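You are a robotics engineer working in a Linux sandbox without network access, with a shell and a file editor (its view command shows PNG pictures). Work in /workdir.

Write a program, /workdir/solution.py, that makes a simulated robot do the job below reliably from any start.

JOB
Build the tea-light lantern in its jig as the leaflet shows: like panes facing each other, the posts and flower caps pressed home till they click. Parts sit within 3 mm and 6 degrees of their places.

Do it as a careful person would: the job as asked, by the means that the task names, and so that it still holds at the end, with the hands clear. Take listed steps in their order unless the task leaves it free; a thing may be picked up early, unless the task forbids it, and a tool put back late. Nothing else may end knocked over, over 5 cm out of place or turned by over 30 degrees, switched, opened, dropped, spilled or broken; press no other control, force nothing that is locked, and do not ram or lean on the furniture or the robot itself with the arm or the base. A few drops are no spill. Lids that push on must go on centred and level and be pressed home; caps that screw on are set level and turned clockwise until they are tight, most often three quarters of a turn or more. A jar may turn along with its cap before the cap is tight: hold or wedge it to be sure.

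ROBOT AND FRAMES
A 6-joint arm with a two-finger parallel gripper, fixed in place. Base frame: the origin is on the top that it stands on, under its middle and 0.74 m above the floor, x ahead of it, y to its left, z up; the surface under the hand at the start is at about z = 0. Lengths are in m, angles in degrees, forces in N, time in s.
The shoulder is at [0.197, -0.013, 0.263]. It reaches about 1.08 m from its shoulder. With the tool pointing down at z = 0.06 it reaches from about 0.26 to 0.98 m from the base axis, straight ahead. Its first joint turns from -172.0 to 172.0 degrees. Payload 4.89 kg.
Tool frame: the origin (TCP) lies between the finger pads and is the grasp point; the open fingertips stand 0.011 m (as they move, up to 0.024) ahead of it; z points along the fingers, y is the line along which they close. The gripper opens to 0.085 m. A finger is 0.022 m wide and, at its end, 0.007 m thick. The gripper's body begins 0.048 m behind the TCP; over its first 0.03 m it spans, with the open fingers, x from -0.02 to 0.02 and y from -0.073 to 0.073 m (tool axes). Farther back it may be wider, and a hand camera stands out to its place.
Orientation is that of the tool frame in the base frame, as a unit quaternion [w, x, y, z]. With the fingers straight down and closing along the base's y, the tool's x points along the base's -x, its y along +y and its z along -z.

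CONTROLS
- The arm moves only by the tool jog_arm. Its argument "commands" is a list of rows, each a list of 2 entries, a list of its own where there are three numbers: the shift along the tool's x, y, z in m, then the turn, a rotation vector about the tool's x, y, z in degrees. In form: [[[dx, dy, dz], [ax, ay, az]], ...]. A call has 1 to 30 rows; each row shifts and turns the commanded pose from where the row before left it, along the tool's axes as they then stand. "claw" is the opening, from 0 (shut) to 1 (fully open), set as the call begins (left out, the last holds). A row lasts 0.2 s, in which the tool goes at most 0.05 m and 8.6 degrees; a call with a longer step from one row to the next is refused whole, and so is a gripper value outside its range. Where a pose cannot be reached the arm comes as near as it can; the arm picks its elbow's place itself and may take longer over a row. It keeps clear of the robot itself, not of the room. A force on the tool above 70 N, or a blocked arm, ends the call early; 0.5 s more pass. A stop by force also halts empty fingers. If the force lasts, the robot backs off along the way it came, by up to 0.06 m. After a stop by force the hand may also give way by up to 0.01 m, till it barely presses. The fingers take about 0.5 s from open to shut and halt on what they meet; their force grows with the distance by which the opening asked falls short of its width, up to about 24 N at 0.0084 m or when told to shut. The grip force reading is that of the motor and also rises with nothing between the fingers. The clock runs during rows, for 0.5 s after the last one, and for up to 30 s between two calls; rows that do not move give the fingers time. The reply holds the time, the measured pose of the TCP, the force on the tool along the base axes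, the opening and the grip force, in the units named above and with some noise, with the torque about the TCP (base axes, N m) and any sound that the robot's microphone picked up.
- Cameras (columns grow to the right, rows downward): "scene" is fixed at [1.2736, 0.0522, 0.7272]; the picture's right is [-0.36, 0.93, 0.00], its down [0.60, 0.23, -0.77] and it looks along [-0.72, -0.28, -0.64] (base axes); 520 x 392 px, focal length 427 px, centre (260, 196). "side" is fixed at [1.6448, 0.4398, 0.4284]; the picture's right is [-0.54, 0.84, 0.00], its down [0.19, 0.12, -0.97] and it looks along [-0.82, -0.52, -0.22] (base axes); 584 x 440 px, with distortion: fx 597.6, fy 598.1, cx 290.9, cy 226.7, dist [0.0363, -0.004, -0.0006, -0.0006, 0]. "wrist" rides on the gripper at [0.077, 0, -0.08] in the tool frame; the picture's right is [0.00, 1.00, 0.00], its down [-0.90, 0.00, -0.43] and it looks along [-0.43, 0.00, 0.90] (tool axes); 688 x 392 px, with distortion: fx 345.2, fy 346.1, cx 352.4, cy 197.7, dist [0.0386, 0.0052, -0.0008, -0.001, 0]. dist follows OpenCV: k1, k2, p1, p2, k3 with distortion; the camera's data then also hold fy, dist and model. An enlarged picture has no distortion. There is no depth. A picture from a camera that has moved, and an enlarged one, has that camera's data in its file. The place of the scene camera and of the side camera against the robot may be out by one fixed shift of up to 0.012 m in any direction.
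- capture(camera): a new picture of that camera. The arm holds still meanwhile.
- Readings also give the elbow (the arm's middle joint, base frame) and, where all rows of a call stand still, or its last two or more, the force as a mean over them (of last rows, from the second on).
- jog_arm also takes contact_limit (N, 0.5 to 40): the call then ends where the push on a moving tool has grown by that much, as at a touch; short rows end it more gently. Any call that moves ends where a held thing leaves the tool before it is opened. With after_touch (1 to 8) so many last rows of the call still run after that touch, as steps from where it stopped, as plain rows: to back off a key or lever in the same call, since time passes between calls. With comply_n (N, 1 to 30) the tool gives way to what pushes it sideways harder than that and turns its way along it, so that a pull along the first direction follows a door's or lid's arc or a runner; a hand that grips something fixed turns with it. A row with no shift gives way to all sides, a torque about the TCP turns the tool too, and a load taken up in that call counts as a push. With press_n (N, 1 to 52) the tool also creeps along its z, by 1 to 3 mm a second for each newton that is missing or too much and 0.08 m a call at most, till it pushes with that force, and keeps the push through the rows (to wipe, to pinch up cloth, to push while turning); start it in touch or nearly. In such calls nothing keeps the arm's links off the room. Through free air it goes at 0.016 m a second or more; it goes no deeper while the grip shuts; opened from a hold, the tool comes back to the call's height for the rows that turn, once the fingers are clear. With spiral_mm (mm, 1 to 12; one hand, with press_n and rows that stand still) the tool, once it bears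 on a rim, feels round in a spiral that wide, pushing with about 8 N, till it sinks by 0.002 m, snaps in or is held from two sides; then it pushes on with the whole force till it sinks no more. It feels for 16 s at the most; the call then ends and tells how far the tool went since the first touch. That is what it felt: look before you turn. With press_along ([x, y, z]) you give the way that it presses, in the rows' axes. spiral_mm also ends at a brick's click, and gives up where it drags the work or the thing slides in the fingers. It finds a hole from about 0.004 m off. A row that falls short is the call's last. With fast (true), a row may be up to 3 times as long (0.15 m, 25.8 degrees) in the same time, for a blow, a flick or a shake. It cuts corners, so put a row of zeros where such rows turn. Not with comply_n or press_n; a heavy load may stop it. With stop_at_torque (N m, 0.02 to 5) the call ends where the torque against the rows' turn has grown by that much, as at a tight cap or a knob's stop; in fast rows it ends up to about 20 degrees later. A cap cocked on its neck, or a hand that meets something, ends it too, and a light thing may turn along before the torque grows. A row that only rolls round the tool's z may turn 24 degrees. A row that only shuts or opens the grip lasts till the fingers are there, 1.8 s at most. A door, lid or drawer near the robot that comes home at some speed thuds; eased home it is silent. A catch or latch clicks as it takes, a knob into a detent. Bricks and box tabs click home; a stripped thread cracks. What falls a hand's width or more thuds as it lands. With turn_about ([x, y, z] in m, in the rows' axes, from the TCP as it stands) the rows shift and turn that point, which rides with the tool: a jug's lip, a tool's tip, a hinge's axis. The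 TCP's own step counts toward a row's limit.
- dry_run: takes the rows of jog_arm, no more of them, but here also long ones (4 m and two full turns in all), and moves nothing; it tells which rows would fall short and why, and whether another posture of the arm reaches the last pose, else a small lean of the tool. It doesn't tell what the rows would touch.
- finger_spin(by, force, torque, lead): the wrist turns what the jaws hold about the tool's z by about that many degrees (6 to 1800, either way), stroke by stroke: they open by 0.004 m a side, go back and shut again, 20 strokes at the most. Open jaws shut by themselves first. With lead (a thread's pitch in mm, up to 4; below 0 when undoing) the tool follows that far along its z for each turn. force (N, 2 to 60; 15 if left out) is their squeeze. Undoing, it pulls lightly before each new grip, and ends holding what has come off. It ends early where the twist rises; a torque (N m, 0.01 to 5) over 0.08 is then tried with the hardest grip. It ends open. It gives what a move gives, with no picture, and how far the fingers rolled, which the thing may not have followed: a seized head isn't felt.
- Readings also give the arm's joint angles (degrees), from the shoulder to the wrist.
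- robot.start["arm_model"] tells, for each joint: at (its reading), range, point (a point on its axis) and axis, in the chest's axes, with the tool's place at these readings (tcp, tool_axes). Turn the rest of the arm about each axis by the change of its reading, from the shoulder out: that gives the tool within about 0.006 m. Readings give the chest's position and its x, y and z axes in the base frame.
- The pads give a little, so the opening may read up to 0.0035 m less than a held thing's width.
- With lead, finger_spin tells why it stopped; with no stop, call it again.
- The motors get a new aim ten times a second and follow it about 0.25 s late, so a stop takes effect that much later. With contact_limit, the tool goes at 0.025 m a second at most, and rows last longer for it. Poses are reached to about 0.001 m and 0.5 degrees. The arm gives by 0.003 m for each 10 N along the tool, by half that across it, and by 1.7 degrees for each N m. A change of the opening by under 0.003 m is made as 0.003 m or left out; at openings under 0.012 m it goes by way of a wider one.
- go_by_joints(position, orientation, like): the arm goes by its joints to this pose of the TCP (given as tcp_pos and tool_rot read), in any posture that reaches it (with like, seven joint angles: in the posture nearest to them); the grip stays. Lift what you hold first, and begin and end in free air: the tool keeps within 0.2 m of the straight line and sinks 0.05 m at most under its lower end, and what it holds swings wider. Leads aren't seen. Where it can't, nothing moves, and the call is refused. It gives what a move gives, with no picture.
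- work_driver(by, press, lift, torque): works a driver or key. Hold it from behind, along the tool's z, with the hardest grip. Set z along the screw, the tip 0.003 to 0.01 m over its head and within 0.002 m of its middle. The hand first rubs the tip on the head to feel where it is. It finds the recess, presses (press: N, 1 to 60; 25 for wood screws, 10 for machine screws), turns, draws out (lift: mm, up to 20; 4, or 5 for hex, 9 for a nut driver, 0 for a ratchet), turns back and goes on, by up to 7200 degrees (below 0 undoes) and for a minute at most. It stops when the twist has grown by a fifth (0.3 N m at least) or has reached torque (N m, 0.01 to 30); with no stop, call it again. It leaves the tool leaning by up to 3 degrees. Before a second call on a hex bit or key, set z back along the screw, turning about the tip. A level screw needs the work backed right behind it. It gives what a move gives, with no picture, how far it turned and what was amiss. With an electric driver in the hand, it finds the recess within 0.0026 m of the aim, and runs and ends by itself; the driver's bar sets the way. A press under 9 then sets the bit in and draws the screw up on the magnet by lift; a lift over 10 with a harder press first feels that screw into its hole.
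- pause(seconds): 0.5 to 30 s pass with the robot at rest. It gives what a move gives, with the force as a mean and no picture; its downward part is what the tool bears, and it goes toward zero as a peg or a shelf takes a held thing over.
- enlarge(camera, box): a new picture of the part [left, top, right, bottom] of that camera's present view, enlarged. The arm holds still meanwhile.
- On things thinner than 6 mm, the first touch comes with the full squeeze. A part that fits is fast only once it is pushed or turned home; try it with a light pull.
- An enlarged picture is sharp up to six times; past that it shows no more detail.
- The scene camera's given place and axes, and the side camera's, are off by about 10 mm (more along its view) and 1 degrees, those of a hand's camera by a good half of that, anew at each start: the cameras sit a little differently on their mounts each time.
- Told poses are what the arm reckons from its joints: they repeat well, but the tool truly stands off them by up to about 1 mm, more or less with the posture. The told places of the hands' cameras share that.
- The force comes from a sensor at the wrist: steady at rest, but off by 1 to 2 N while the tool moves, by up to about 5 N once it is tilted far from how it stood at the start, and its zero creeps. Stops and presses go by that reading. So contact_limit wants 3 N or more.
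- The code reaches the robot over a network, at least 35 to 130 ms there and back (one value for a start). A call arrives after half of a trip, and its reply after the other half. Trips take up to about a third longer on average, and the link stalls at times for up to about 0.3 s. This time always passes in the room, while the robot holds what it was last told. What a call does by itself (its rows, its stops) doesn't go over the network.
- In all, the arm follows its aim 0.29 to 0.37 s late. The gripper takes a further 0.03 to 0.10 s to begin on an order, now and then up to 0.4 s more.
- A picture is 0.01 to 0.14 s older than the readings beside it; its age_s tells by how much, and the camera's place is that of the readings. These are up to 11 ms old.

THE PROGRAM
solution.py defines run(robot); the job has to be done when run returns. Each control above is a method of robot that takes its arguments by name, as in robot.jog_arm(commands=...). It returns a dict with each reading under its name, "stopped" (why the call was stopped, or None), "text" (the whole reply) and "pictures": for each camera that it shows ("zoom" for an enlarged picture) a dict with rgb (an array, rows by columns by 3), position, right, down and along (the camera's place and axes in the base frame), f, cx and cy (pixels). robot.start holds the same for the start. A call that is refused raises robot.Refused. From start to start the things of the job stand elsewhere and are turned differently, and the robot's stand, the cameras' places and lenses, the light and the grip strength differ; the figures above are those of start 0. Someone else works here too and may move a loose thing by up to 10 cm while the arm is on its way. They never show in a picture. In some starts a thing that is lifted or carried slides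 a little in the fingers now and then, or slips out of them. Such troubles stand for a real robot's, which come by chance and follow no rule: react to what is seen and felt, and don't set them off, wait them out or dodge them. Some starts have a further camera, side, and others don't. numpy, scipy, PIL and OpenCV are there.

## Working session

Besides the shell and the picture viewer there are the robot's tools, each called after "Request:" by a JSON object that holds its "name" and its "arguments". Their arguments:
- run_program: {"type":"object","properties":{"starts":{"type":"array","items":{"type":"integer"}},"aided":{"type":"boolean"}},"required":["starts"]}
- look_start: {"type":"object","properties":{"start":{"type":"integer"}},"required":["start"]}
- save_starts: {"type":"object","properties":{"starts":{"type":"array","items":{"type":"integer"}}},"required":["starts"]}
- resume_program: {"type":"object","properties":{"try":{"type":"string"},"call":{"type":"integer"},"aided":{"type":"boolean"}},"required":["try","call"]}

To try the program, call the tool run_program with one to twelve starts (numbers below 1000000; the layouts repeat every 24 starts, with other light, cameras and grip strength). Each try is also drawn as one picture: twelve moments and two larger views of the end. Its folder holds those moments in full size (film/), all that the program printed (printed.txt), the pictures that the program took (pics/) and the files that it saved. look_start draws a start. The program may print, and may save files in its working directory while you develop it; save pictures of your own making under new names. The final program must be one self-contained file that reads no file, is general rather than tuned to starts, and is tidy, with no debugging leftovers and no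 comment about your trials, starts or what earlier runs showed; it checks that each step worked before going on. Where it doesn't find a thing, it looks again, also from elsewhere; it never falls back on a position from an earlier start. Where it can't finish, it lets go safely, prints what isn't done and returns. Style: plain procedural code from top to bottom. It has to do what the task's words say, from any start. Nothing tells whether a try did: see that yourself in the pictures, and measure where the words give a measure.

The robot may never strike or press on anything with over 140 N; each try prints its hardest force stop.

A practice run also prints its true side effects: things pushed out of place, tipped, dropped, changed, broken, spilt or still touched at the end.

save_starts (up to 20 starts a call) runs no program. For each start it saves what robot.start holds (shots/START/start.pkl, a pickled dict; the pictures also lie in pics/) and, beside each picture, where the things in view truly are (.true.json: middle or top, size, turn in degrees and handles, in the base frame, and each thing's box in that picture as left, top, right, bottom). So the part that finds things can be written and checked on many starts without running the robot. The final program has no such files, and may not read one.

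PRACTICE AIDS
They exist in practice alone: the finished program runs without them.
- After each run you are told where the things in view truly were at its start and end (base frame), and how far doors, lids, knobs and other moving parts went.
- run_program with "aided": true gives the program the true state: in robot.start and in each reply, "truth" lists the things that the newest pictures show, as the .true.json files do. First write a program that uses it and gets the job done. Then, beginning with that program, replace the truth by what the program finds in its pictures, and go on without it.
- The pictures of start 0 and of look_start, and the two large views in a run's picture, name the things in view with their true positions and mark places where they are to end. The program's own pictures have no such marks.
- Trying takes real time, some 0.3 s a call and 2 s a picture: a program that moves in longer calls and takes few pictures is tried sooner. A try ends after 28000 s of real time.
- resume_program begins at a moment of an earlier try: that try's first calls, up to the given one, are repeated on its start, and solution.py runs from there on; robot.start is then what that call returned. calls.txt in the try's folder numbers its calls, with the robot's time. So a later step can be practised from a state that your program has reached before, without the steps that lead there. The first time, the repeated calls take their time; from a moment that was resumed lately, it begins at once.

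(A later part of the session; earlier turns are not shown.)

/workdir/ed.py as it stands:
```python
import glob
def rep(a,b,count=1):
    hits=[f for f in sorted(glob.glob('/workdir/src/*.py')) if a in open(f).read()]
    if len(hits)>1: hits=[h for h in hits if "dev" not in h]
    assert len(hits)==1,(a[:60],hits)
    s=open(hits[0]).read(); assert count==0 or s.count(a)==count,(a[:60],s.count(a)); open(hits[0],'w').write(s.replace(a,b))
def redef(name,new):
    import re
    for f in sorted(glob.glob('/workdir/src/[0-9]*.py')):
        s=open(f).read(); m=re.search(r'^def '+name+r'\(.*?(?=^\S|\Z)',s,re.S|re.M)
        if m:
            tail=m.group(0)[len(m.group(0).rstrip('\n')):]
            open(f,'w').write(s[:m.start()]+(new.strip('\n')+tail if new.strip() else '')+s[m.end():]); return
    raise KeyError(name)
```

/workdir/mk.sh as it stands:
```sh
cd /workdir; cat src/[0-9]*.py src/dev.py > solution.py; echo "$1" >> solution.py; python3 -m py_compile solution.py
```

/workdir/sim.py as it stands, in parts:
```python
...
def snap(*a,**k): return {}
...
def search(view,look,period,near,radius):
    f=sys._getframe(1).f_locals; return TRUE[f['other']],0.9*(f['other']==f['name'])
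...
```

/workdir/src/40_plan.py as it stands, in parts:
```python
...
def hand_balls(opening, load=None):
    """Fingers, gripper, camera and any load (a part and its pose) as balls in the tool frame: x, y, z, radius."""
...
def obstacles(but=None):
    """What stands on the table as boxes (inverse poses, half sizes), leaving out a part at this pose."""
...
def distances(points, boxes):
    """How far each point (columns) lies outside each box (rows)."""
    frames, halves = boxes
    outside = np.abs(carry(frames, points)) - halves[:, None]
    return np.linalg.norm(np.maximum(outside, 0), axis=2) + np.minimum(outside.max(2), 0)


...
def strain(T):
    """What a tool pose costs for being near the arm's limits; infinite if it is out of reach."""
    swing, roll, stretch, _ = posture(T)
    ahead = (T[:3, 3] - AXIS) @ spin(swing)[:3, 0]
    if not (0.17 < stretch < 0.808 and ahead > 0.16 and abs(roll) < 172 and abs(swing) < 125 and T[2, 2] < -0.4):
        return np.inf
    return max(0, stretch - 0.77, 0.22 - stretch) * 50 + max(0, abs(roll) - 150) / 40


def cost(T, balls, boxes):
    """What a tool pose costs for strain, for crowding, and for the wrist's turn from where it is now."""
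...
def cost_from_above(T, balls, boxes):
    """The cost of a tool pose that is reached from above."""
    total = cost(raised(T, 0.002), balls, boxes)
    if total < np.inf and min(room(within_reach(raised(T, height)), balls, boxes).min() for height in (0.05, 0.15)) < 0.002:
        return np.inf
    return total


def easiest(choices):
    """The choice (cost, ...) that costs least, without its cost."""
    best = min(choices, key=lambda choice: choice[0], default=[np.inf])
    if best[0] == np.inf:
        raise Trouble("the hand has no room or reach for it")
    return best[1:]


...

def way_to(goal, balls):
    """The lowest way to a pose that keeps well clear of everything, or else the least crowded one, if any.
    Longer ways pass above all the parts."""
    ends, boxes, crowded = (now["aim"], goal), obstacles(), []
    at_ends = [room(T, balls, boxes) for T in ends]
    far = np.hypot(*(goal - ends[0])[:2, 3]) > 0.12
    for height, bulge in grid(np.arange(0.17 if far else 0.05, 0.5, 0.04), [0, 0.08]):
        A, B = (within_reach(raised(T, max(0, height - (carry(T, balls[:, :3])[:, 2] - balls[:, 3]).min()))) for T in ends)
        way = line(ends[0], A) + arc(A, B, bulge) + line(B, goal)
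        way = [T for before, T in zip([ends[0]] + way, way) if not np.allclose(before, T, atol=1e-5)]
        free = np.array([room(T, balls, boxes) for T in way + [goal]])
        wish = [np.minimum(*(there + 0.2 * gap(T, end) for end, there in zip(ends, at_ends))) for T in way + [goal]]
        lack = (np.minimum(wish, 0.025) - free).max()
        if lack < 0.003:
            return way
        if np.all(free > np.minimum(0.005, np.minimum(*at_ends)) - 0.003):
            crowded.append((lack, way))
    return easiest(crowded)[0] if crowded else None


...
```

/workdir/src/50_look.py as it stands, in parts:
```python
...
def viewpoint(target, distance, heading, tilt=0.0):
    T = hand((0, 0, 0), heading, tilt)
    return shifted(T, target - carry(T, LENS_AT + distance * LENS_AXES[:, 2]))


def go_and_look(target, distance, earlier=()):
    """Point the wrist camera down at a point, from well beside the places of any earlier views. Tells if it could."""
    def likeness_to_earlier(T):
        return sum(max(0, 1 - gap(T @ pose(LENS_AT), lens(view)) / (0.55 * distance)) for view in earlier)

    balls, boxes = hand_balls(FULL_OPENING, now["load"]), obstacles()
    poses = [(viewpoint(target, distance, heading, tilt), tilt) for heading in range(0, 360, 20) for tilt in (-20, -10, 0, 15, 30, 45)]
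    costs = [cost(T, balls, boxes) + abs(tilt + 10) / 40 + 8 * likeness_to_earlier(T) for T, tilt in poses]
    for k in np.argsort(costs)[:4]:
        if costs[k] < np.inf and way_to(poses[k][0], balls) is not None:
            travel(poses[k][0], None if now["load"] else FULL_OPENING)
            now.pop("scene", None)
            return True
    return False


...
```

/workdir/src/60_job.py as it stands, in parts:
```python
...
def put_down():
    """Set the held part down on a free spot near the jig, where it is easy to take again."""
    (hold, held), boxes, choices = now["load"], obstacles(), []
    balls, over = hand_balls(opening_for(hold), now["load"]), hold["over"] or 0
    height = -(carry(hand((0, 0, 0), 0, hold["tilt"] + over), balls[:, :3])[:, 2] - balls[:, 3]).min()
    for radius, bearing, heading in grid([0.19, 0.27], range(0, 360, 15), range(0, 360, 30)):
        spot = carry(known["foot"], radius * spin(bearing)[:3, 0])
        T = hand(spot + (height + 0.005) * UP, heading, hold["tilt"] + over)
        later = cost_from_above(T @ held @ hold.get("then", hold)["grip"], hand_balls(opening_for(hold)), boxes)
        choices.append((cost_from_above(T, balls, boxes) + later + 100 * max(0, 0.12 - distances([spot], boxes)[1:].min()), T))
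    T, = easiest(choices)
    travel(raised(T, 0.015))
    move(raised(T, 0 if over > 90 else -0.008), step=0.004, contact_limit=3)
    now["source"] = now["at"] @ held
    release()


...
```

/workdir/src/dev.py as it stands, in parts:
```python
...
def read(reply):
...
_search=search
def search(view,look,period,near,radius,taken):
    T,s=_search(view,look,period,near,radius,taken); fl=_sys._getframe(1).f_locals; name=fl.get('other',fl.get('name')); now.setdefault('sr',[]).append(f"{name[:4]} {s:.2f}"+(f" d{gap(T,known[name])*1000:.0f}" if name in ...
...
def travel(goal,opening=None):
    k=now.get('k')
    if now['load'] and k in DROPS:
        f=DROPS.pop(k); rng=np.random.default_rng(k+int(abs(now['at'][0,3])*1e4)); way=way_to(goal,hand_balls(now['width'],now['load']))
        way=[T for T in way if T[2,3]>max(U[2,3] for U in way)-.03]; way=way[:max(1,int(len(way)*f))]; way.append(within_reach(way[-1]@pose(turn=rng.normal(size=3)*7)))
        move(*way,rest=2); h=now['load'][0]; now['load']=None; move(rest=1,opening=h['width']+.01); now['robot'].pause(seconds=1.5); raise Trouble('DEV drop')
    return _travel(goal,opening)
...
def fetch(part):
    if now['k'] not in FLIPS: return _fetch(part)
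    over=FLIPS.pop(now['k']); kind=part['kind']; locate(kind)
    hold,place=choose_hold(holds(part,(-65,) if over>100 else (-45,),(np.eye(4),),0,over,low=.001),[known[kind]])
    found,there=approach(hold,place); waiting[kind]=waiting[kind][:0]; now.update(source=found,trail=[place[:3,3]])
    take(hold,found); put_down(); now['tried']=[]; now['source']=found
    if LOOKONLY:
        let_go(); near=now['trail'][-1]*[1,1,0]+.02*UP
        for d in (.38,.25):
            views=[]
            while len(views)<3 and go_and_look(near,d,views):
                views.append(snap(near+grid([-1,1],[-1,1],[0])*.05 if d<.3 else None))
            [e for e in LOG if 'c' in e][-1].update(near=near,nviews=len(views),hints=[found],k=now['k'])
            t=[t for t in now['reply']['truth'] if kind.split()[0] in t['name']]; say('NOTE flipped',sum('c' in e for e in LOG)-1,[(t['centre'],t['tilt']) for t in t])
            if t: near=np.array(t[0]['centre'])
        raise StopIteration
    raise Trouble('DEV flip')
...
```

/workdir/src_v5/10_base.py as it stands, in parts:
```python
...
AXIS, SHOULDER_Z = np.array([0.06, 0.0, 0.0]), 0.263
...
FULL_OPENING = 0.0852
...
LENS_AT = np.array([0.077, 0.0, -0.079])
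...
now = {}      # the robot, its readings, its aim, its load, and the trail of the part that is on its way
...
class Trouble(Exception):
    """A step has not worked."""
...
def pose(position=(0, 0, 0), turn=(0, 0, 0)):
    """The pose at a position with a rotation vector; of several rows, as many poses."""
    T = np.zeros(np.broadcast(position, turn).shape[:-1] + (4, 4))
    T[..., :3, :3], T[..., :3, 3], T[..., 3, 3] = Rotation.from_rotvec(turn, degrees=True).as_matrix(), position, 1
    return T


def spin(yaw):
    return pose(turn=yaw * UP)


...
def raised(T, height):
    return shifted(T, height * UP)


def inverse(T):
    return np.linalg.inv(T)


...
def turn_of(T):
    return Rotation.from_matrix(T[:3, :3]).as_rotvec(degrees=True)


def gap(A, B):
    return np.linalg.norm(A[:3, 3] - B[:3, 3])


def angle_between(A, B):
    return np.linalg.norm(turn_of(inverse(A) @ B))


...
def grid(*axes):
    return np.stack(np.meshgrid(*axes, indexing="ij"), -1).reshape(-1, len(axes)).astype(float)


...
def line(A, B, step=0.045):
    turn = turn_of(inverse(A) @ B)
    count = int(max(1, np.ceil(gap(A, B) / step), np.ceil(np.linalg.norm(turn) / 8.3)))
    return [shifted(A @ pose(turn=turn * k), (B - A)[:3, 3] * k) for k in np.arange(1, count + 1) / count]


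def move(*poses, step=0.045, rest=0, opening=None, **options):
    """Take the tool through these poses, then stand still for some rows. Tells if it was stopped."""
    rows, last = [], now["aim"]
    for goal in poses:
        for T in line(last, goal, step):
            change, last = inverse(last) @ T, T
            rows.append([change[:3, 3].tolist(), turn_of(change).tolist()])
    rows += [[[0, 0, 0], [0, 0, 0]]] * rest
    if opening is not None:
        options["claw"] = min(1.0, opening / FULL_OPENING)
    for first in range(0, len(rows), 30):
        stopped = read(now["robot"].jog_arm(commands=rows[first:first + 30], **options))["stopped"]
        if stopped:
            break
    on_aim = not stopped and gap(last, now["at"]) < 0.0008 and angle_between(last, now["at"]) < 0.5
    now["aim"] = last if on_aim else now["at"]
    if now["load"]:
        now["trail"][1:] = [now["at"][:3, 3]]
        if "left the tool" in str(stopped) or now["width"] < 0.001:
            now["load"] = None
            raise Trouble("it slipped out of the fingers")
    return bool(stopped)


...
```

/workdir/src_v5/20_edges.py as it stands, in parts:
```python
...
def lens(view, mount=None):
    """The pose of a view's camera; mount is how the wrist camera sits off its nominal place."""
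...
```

```bash
cd /workdir && cat > p3.py <<'EOF'
from ed import *
rep('''def move(*poses, step=0.045, rest=0, opening=None, **options):
    """Take the tool through these poses, then stand still for some rows. Tells if it was stopped."""
    rows, last = [], now["aim"]
    for goal in poses:
        for T in line(last, goal, step):
            change, last = inverse(last) @ T, T
            rows.append([change[:3, 3].tolist(), turn_of(change).tolist()])
    rows += [[[0, 0, 0], [0, 0, 0]]] * rest
''','''def rows_through(poses):
    changes = [inverse(A) @ B for A, B in zip([now["aim"]] + poses, poses)]
    return [[T[:3, 3].tolist(), turn_of(T).tolist()] for T in changes]


def move(*poses, step=0.045, rest=0, opening=None, **options):
    """Take the tool through these poses, then stand still for some rows. Tells if it was stopped."""
    ends = (now["aim"], *poses)
    rows = rows_through([T for A, B in zip(ends, poses) for T in line(A, B, step)]) + [[[0, 0, 0], [0, 0, 0]]] * rest
''')
rep('''    on_aim = not stopped and gap(last, now["at"]) < 0.0008 and angle_between(last, now["at"]) < 0.5
    now["aim"] = last if on_aim else now["at"]
''','''    on_aim = not stopped and gap(ends[-1], now["at"]) < 0.0008 and angle_between(ends[-1], now["at"]) < 0.5
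    now["aim"] = ends[-1] if on_aim else now["at"]
''')
rep('''    ahead = (T[:3, 3] - AXIS) @ spin(swing)[:3, 0]
    if not (0.17 < stretch < 0.808 and ahead > 0.16 and abs(roll) < 172 and abs(swing) < 125 and T[2, 2] < -0.4):
''','''    ahead, across = (T[:3, 3] - AXIS) @ spin(swing)[:3, 0], T[:3, 2] @ spin(swing)[:3, 1]
    if not (0.17 < stretch < 0.808 and ahead > 0.16 and across > -0.8 and abs(roll) < 172 and abs(swing) < 125 and T[2, 2] < -0.4):
''')
rep('''def way_to(goal, balls):
''','''def can_follow(way):
    """Ask the arm about a way on which the tool tilts so far that it might meet the robot itself."""
    if all(T[2, 2] < -0.75 for T in way):
        return True
    return "fall short" not in now["robot"].dry_run(commands=rows_through(way[::-1 - len(way) // 30][::-1]))["text"]


def way_to(goal, balls):
''')
rep('''        if lack < 0.003:
            return way
        if np.all(free > np.minimum(0.005, np.minimum(*at_ends)) - 0.003):
            crowded.append((lack, way))
    return easiest(crowded)[0] if crowded else None
''','''        if lack < 0.003 or np.all(free > np.minimum(0.005, np.minimum(*at_ends)) - 0.003):
            if can_follow(way):
                if lack < 0.003:
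                    return way
                crowded.append((lack, way))
    return easiest(crowded)[0] if crowded else None


def easiest_goal(choices, balls):
    """Of the cheaper of these choices (cost, pose), the first to which there is a way, if any."""
    for price, T in sorted(choices, key=lambda choice: choice[0])[:12]:
        if price < np.inf and way_to(T, balls) is not None:
            return T
    return None
''')
redef('go_and_look','''
def go_and_look(target, distance, earlier=()):
    """Point the wrist camera down at a point, from well beside the places of any earlier views. Tells if it could."""
    def choice(heading, tilt):
        T = viewpoint(target, distance, heading, tilt)
        sameness = sum(max(0, 1 - gap(T @ pose(LENS_AT), lens(view)) / (0.55 * distance)) for view in earlier)
        return cost(T, balls, boxes) + abs(tilt + 10) / 40 + 8 * sameness, T

    balls, boxes = hand_balls(FULL_OPENING, now["load"]), obstacles()
    goal = easiest_goal([choice(*angles) for angles in grid(range(0, 360, 20), (-20, -10, 0, 15, 30, 45))], balls)
    if goal is not None:
        travel(goal, None if now["load"] else FULL_OPENING)
        now.pop("scene", None)
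    return goal is not None
''')
rep('''        choices.append((cost_from_above(T, balls, boxes) + later + 100 * max(0, 0.12 - distances([spot], boxes)[1:].min()), T))
    T, = easiest(choices)
    travel(raised(T, 0.015))
    move(raised(T, 0 if over > 90 else -0.008), step=0.004, contact_limit=3)
''','''        crowding = 100 * max(0, 0.12 - distances([spot], boxes)[1:].min())
        choices.append((cost_from_above(T, balls, boxes) + later + crowding, raised(T, 0.015)))
    goal = easiest_goal(choices, balls)
    if goal is None:
        raise Trouble("there is no place to put it down")
    travel(goal)
    move(raised(goal, -0.015 if over > 90 else -0.023), step=0.004, contact_limit=3)
''')
EOF
python3 p3.py && cat sim.py | head -60
```

```text
"""offline planner test: kinematics only"""
import sys,pickle,numpy as np,time
from off import *
import off
G=globals()
exec(''.join(open(f).read() for f in sorted(glob.glob('/workdir/src/[0-9]*.py'))))
np.set_printoptions(suppress=True,precision=3)
def layouts():
    try: return pickle.load(open('layouts.pkl','rb'))
    except FileNotFoundError: pass
    import tab; out={}
    for s in range(24):
        d=pickle.load(open(f'shots/{s}/start.pkl','rb')); TT=tab.truth(s); known.clear(); now['scene']=view_of(d['pictures']['scene']); waiting.update({kind: SLOTS.get(kind, np.zeros((1, 3))) for kind in PARTS})
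        guess('foot'); [guess(n) for n in wanted()]; sh=[]
        for n,tn in [('cup','brass cup'),('tea light','pink tea light'),('post','corner post'),('pane','pane'),('roof frame','roof frame'),('cap','flower cap')]:
            L=[t for t in TT if tn in t['name']]; c=np.mean([t['centre'] for t in L],0)*[1,1,0]
            if n in known and n!='pane': sh.append(c-known[n][:3,3])
            known[n]=pose(c,L[0]['yaw']*UP) if n=='pane' else pose(c,turn_of(known[n]))
        for n in('foot','leaflet'): known[n]=shifted(known[n],np.median(sh,0))
        out[s]=(dict(known),{k:v for k,v in d.items() if k!='pictures'})
    pickle.dump(out,open('layouts.pkl','wb')); return out
LL=layouts()
class Robot:
    class Refused(Exception): pass
    def __init__(s,d): s.start=d; w,x,y,z=d['tool_rot']; s.T=pose(d['tcp_pos'],Rotation.from_quat([x,y,z,w]).as_rotvec(degrees=True)); s.w=.085; s.t=0; s.worst={}
    def jog_arm(s,commands,claw=None,contact_limit=None,press_n=None,**k):
        for sh,tu in commands:
            assert np.linalg.norm(sh)<=.05 and np.linalg.norm(tu)<=8.6
            s.T=s.T@pose(sh,tu); s.t+=.2 if not contact_limit else max(.2,np.linalg.norm(sh)/.025)
            p=posture(s.T); b=obstacles(); r=room(s.T,hand_balls(s.w),b)
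            if 'foot' in known and 'leaflet' in known: s.worst['wall']=min(s.worst.get('wall',9),r[2:4].min())
            s.worst['smin']=min(s.worst.get('smin',9),p[2]); s.worst['smax']=max(s.worst.get('smax',0),p[2]); s.worst['roll']=max(s.worst.get('roll',0),abs(p[1]))
        s.t+=.6
        if claw is not None: s.w=max(claw*.0852,now['part']['width'] if claw==0 else 0)
        q=Rotation.from_matrix(s.T[:3,:3]).as_quat()
        return dict(tcp_pos=s.T[:3,3],tool_rot=[q[3],*q[:3]],gripper_width=s.w,stopped='touch' if contact_limit==4 else None,heard='snap' if press_n else None)
def snap(*a,**k): return {}
def guess(name): known[name]=TRUE[name]; return True
def measure(model,T,*a,**k): return T,1.0,{}
def likeness(*a): return [1.0]
def fit(views,model,T,*a,**k): return T,1.0,np.eye(4)
def visible(*a): return 1.0
def search(view,look,period,near,radius):
    f=sys._getframe(1).f_locals; return TRUE[f['other']],0.9*(f['other']==f['name'])
def colour_at(T): slot=(inverse(known['pane'])@T)[:3,3]; return 'orange' if slot[0]*slot[1]>0 else 'blue'
_install=install
def install(part): now['part']=part; _install(part)
_choose=choose_hold
def choose_hold(*a):
    h,T=_choose(*a)
    if h['tilt']: TILTS.append((sys._getframe(1).f_code.co_name,h['kind'],int(h['tilt'])))
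    return h,T
if __name__=='__main__':
    for s in map(int,sys.argv[1:]):
        TRUE,d=LL[s%24]; TRUE=dict(TRUE); TILTS=[]; r=Robot(d); t0=time.time(); sys.stdout.write(f'{s} ')
        run(r); print('   ',round(r.t),'s',{k:round(float(v),3) for k,v in r.worst.items()},TILTS,round(time.time()-t0))
```

```bash
cd /workdir && cat > p4.py <<'EOF'
from ed import *
rep('''        if lack < 0.003 or np.all(free > np.minimum(0.005, np.minimum(*at_ends)) - 0.003):
            if can_follow(way):
                if lack < 0.003:
                    return way
                crowded.append((lack, way))
''','''        if np.all(free > np.minimum(0.005, np.minimum(*at_ends)) - 0.003) and can_follow(way):
            if lack < 0.003:
                return way
            crowded.append((lack, way))
''')
s=open('sim.py').read().replace("def search(view,look,period,near,radius):","def search(view,look,period,near,radius,taken):").replace("def snap(*a,**k)","    def dry_run(s,commands): assert len(commands)<=30; return dict(text='')\ndef snap(*a,**k)")
open('sim.py','w').write(s)
EOF
python3 p4.py; (python3 sim.py 0 1 2 3 4 5 6 7 8 9 10 11 > o1.txt & python3 sim.py 12 13 14 15 16 17 18 19 20 21 22 23 > o2.txt; wait); cat o1.txt o2.txt | paste - - | cut -c1-230; bash mk.sh "ONLY=[0,1]; FLIPS={0:120,1:120}"
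```

```text
0 The lantern is built.	    445 s {'smin': 0.232, 'smax': 0.803, 'roll': 138.354, 'wall': 0.062} [('fetch', 'tea light', 30), ('fetch', 'post', -10), ('fetch', 'cap', -10), ('fetch', 'cap', -20), ('fetch', 'cap', 20), ('fetch', 'c
1 The lantern is built.	    442 s {'smin': 0.254, 'smax': 0.806, 'roll': 157.971, 'wall': 0.082} [('fetch', 'tea light', -40), ('fetch', 'cap', 10), ('fetch', 'cap', 20), ('fetch', 'cap', 30), ('fetch', 'cap', 20)] 7
2 The lantern is built.	    435 s {'smin': 0.208, 'smax': 0.793, 'roll': 143.236, 'wall': 0.089} [('fetch', 'post', -10), ('fetch', 'post', -20), ('fetch', 'cap', -10)] 7
3 The lantern is built.	    457 s {'smin': 0.225, 'smax': 0.807, 'roll': 151.982, 'wall': 0.012} [('fetch', 'post', 10), ('fetch', 'pane', 10), ('fetch', 'pane', -40), ('fetch', 'pane', -20), ('fetch', 'pane', 30)] 7
4 The lantern is built.	    441 s {'smin': 0.221, 'smax': 0.781, 'roll': 139.736, 'wall': 0.08} [('fetch', 'post', -10), ('fetch', 'cap', 20), ('fetch', 'cap', 20), ('fetch', 'cap', 20), ('fetch', 'cap', 10)] 7
5 The lantern is built.	    457 s {'smin': 0.218, 'smax': 0.8, 'roll': 155.512, 'wall': 0.018} [('fetch', 'tea light', 30), ('fetch', 'post', 10), ('fetch', 'post', 30), ('fetch', 'cap', -10), ('fetch', 'cap', -20)] 7
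6 The lantern is built.	    448 s {'smin': 0.211, 'smax': 0.807, 'roll': 109.408, 'wall': 0.018} [('fetch', 'tea light', -20), ('fetch', 'post', 10), ('fetch', 'post', 20), ('fetch', 'pane', 20), ('fetch', 'pane', 10), ('fetch', '
7 The lantern is built.	    443 s {'smin': 0.208, 'smax': 0.806, 'roll': 151.695, 'wall': 0.061} [('fetch', 'post', -10), ('fetch', 'post', -20), ('fetch', 'cap', 10), ('fetch', 'cap', 10), ('fetch', 'cap', 20), ('fetch', 'cap', 1
8 The lantern is built.	    448 s {'smin': 0.173, 'smax': 0.793, 'roll': 150.579, 'wall': 0.081} [('fetch', 'post', -10), ('fetch', 'post', -20), ('fetch', 'cap', 10), ('fetch', 'cap', 10), ('fetch', 'cap', 20), ('fetch', 'cap', 1
9 The lantern is built.	    448 s {'smin': 0.201, 'smax': 0.808, 'roll': 151.883, 'wall': 0.057} [('fetch', 'post', -10), ('fetch', 'post', -20), ('fetch', 'cap', 10), ('fetch', 'cap', 20), ('fetch', 'cap', 20), ('fetch', 'cap', 1
10 The lantern is built.	    443 s {'smin': 0.204, 'smax': 0.807, 'roll': 147.297, 'wall': 0.085} [('fetch', 'post', 10), ('fetch', 'post', -10), ('fetch', 'cap', -10), ('fetch', 'cap', 20)] 7
11 The lantern is built.	    441 s {'smin': 0.204, 'smax': 0.786, 'roll': 141.02, 'wall': 0.072} [('fetch', 'post', -10), ('fetch', 'post', -20), ('fetch', 'cap', 10), ('fetch', 'cap', 20)] 7
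12 The lantern is built.	    451 s {'smin': 0.222, 'smax': 0.803, 'roll': 120.345, 'wall': 0.097} [('fetch', 'pane', 10), ('fetch', 'cap', -10)] 7
13 The lantern is built.	    447 s {'smin': 0.196, 'smax': 0.794, 'roll': 162.353, 'wall': 0.048} [('fetch', 'post', 10), ('fetch', 'post', 20), ('fetch', 'pane', -10), ('fetch', 'cap', -10), ('fetch', 'cap', 20), ('fetch', 'cap',
14 The lantern is built.	    455 s {'smin': 0.22, 'smax': 0.798, 'roll': 135.382, 'wall': 0.022} [('fetch', 'post', 10), ('fetch', 'post', 20), ('fetch', 'pane', 20), ('fetch', 'pane', 20), ('fetch', 'cap', -10), ('fetch', 'cap', 
15 The lantern is built.	    447 s {'smin': 0.173, 'smax': 0.793, 'roll': 144.51, 'wall': 0.051} [('fetch', 'post', 20), ('fetch', 'post', -10), ('fetch', 'cap', 10), ('fetch', 'cap', 10), ('fetch', 'cap', 20), ('fetch', 'cap', 10
16 The lantern is built.	    448 s {'smin': 0.196, 'smax': 0.768, 'roll': 135.706, 'wall': 0.029} [('fetch', 'tea light', 40), ('fetch', 'post', -10), ('fetch', 'pane', -10)] 7
17 The lantern is built.	    434 s {'smin': 0.193, 'smax': 0.781, 'roll': 147.194, 'wall': 0.096} [('fetch', 'cap', 10), ('fetch', 'cap', 10), ('fetch', 'cap', 10), ('fetch', 'cap', 10)] 7
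18 The lantern is built.	    450 s {'smin': 0.231, 'smax': 0.769, 'roll': 120.783, 'wall': 0.03} [('fetch', 'post', 10), ('fetch', 'pane', 20), ('fetch', 'pane', 20), ('fetch', 'cap', -10), ('fetch', 'cap', -20), ('fetch', 'cap', 
19 The lantern is built.	    446 s {'smin': 0.197, 'smax': 0.787, 'roll': 150.911, 'wall': 0.077} [('fetch', 'post', 10), ('fetch', 'post', -20), ('fetch', 'cap', 20), ('fetch', 'cap', 20), ('fetch', 'cap', 20), ('fetch', 'cap', 2
20 The lantern is built.	    433 s {'smin': 0.21, 'smax': 0.77, 'roll': 137.498, 'wall': 0.069} [('fetch', 'post', -10), ('fetch', 'post', -20)] 6
21 The lantern is built.	    440 s {'smin': 0.195, 'smax': 0.793, 'roll': 147.406, 'wall': 0.086} [('fetch', 'post', 10), ('fetch', 'post', 20), ('fetch', 'cap', 10), ('fetch', 'cap', 30), ('fetch', 'cap', 40)] 6
22 The lantern is built.	    447 s {'smin': 0.197, 'smax': 0.796, 'roll': 150.234, 'wall': 0.063} [('fetch', 'post', -10), ('fetch', 'cap', 20), ('fetch', 'cap', 30), ('fetch', 'cap', 40)] 7
23 The lantern is built.	    447 s {'smin': 0.181, 'smax': 0.782, 'roll': 147.53, 'wall': 0.069} [('fetch', 'post', 10), ('fetch', 'post', 10), ('fetch', 'post', -20), ('fetch', 'cap', 10), ('fetch', 'cap', 20), ('fetch', 'cap', 2
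```

```bash
cd /workdir && ls && cat mk.sh && wc -l src/*.py && tail -5 solution.py
```

```text
__pycache__
det.pkl
e1.py
e10.py
e11.py
e12.py
e13.py
e2.py
e3.py
e4.py
e5.py
e6.py
e7.py
e8.py
e9.py
ed.py
exp.py
k10.pkl
last.sh
lay.py
layouts.pkl
lib0.py
m6_cam.npy
m6_tcp.npy
mk.sh
o1.txt
o2.txt
off.py
p1.py
p2.py
p3.py
p4.py
panes.pkl
pics
pole2.pkl
posts.py
r2.py
rep.py
roof2.json
runs
sh.py
sheet.py
shots
sim.py
solution.py
src
src_v0
src_v1
src_v2
src_v3
src_v4
src_v5
st.py
start0
t1.py
t10.py
t11.py
t12.py
t13.py
t14.py
t15.py
t16.py
t17.py
t18.py
t19.py
t2.py
t20.py
t21.py
t22.py
t23.py
t24.py
t25.py
t26.py
t27.py
t28.py
t29.py
t3.py
t30.py
t31.py
t32.py
t33.py
t34.py
t35.py
t36.py
t37.py
t38.py
t39.py
t4.py
t40.py
t41.py
t42.py
t43.py
t44.py
t45.py
t46.py
t47.py
t5.py
t6.py
t7.py
t8.py
t9.py
tab.py
views.pkl
vis0.py
x_drop.py
x_drop2.py
x_flat.py
x_tip.py
cd /workdir; cat src/[0-9]*.py src/dev.py > solution.py; echo "$1" >> solution.py; python3 -m py_compile solution.py
  141 src/10_base.py
  214 src/20_edges.py
  118 src/25_search.py
  184 src/30_models.py
  184 src/40_plan.py
  168 src/50_look.py
  320 src/60_job.py
  119 src/dev.py
 1448 total
_install2=install
def install(part):
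    try: _install2(part)
    except StopIteration: pass
ONLY=[0,1]; FLIPS={0:120,1:120}
```

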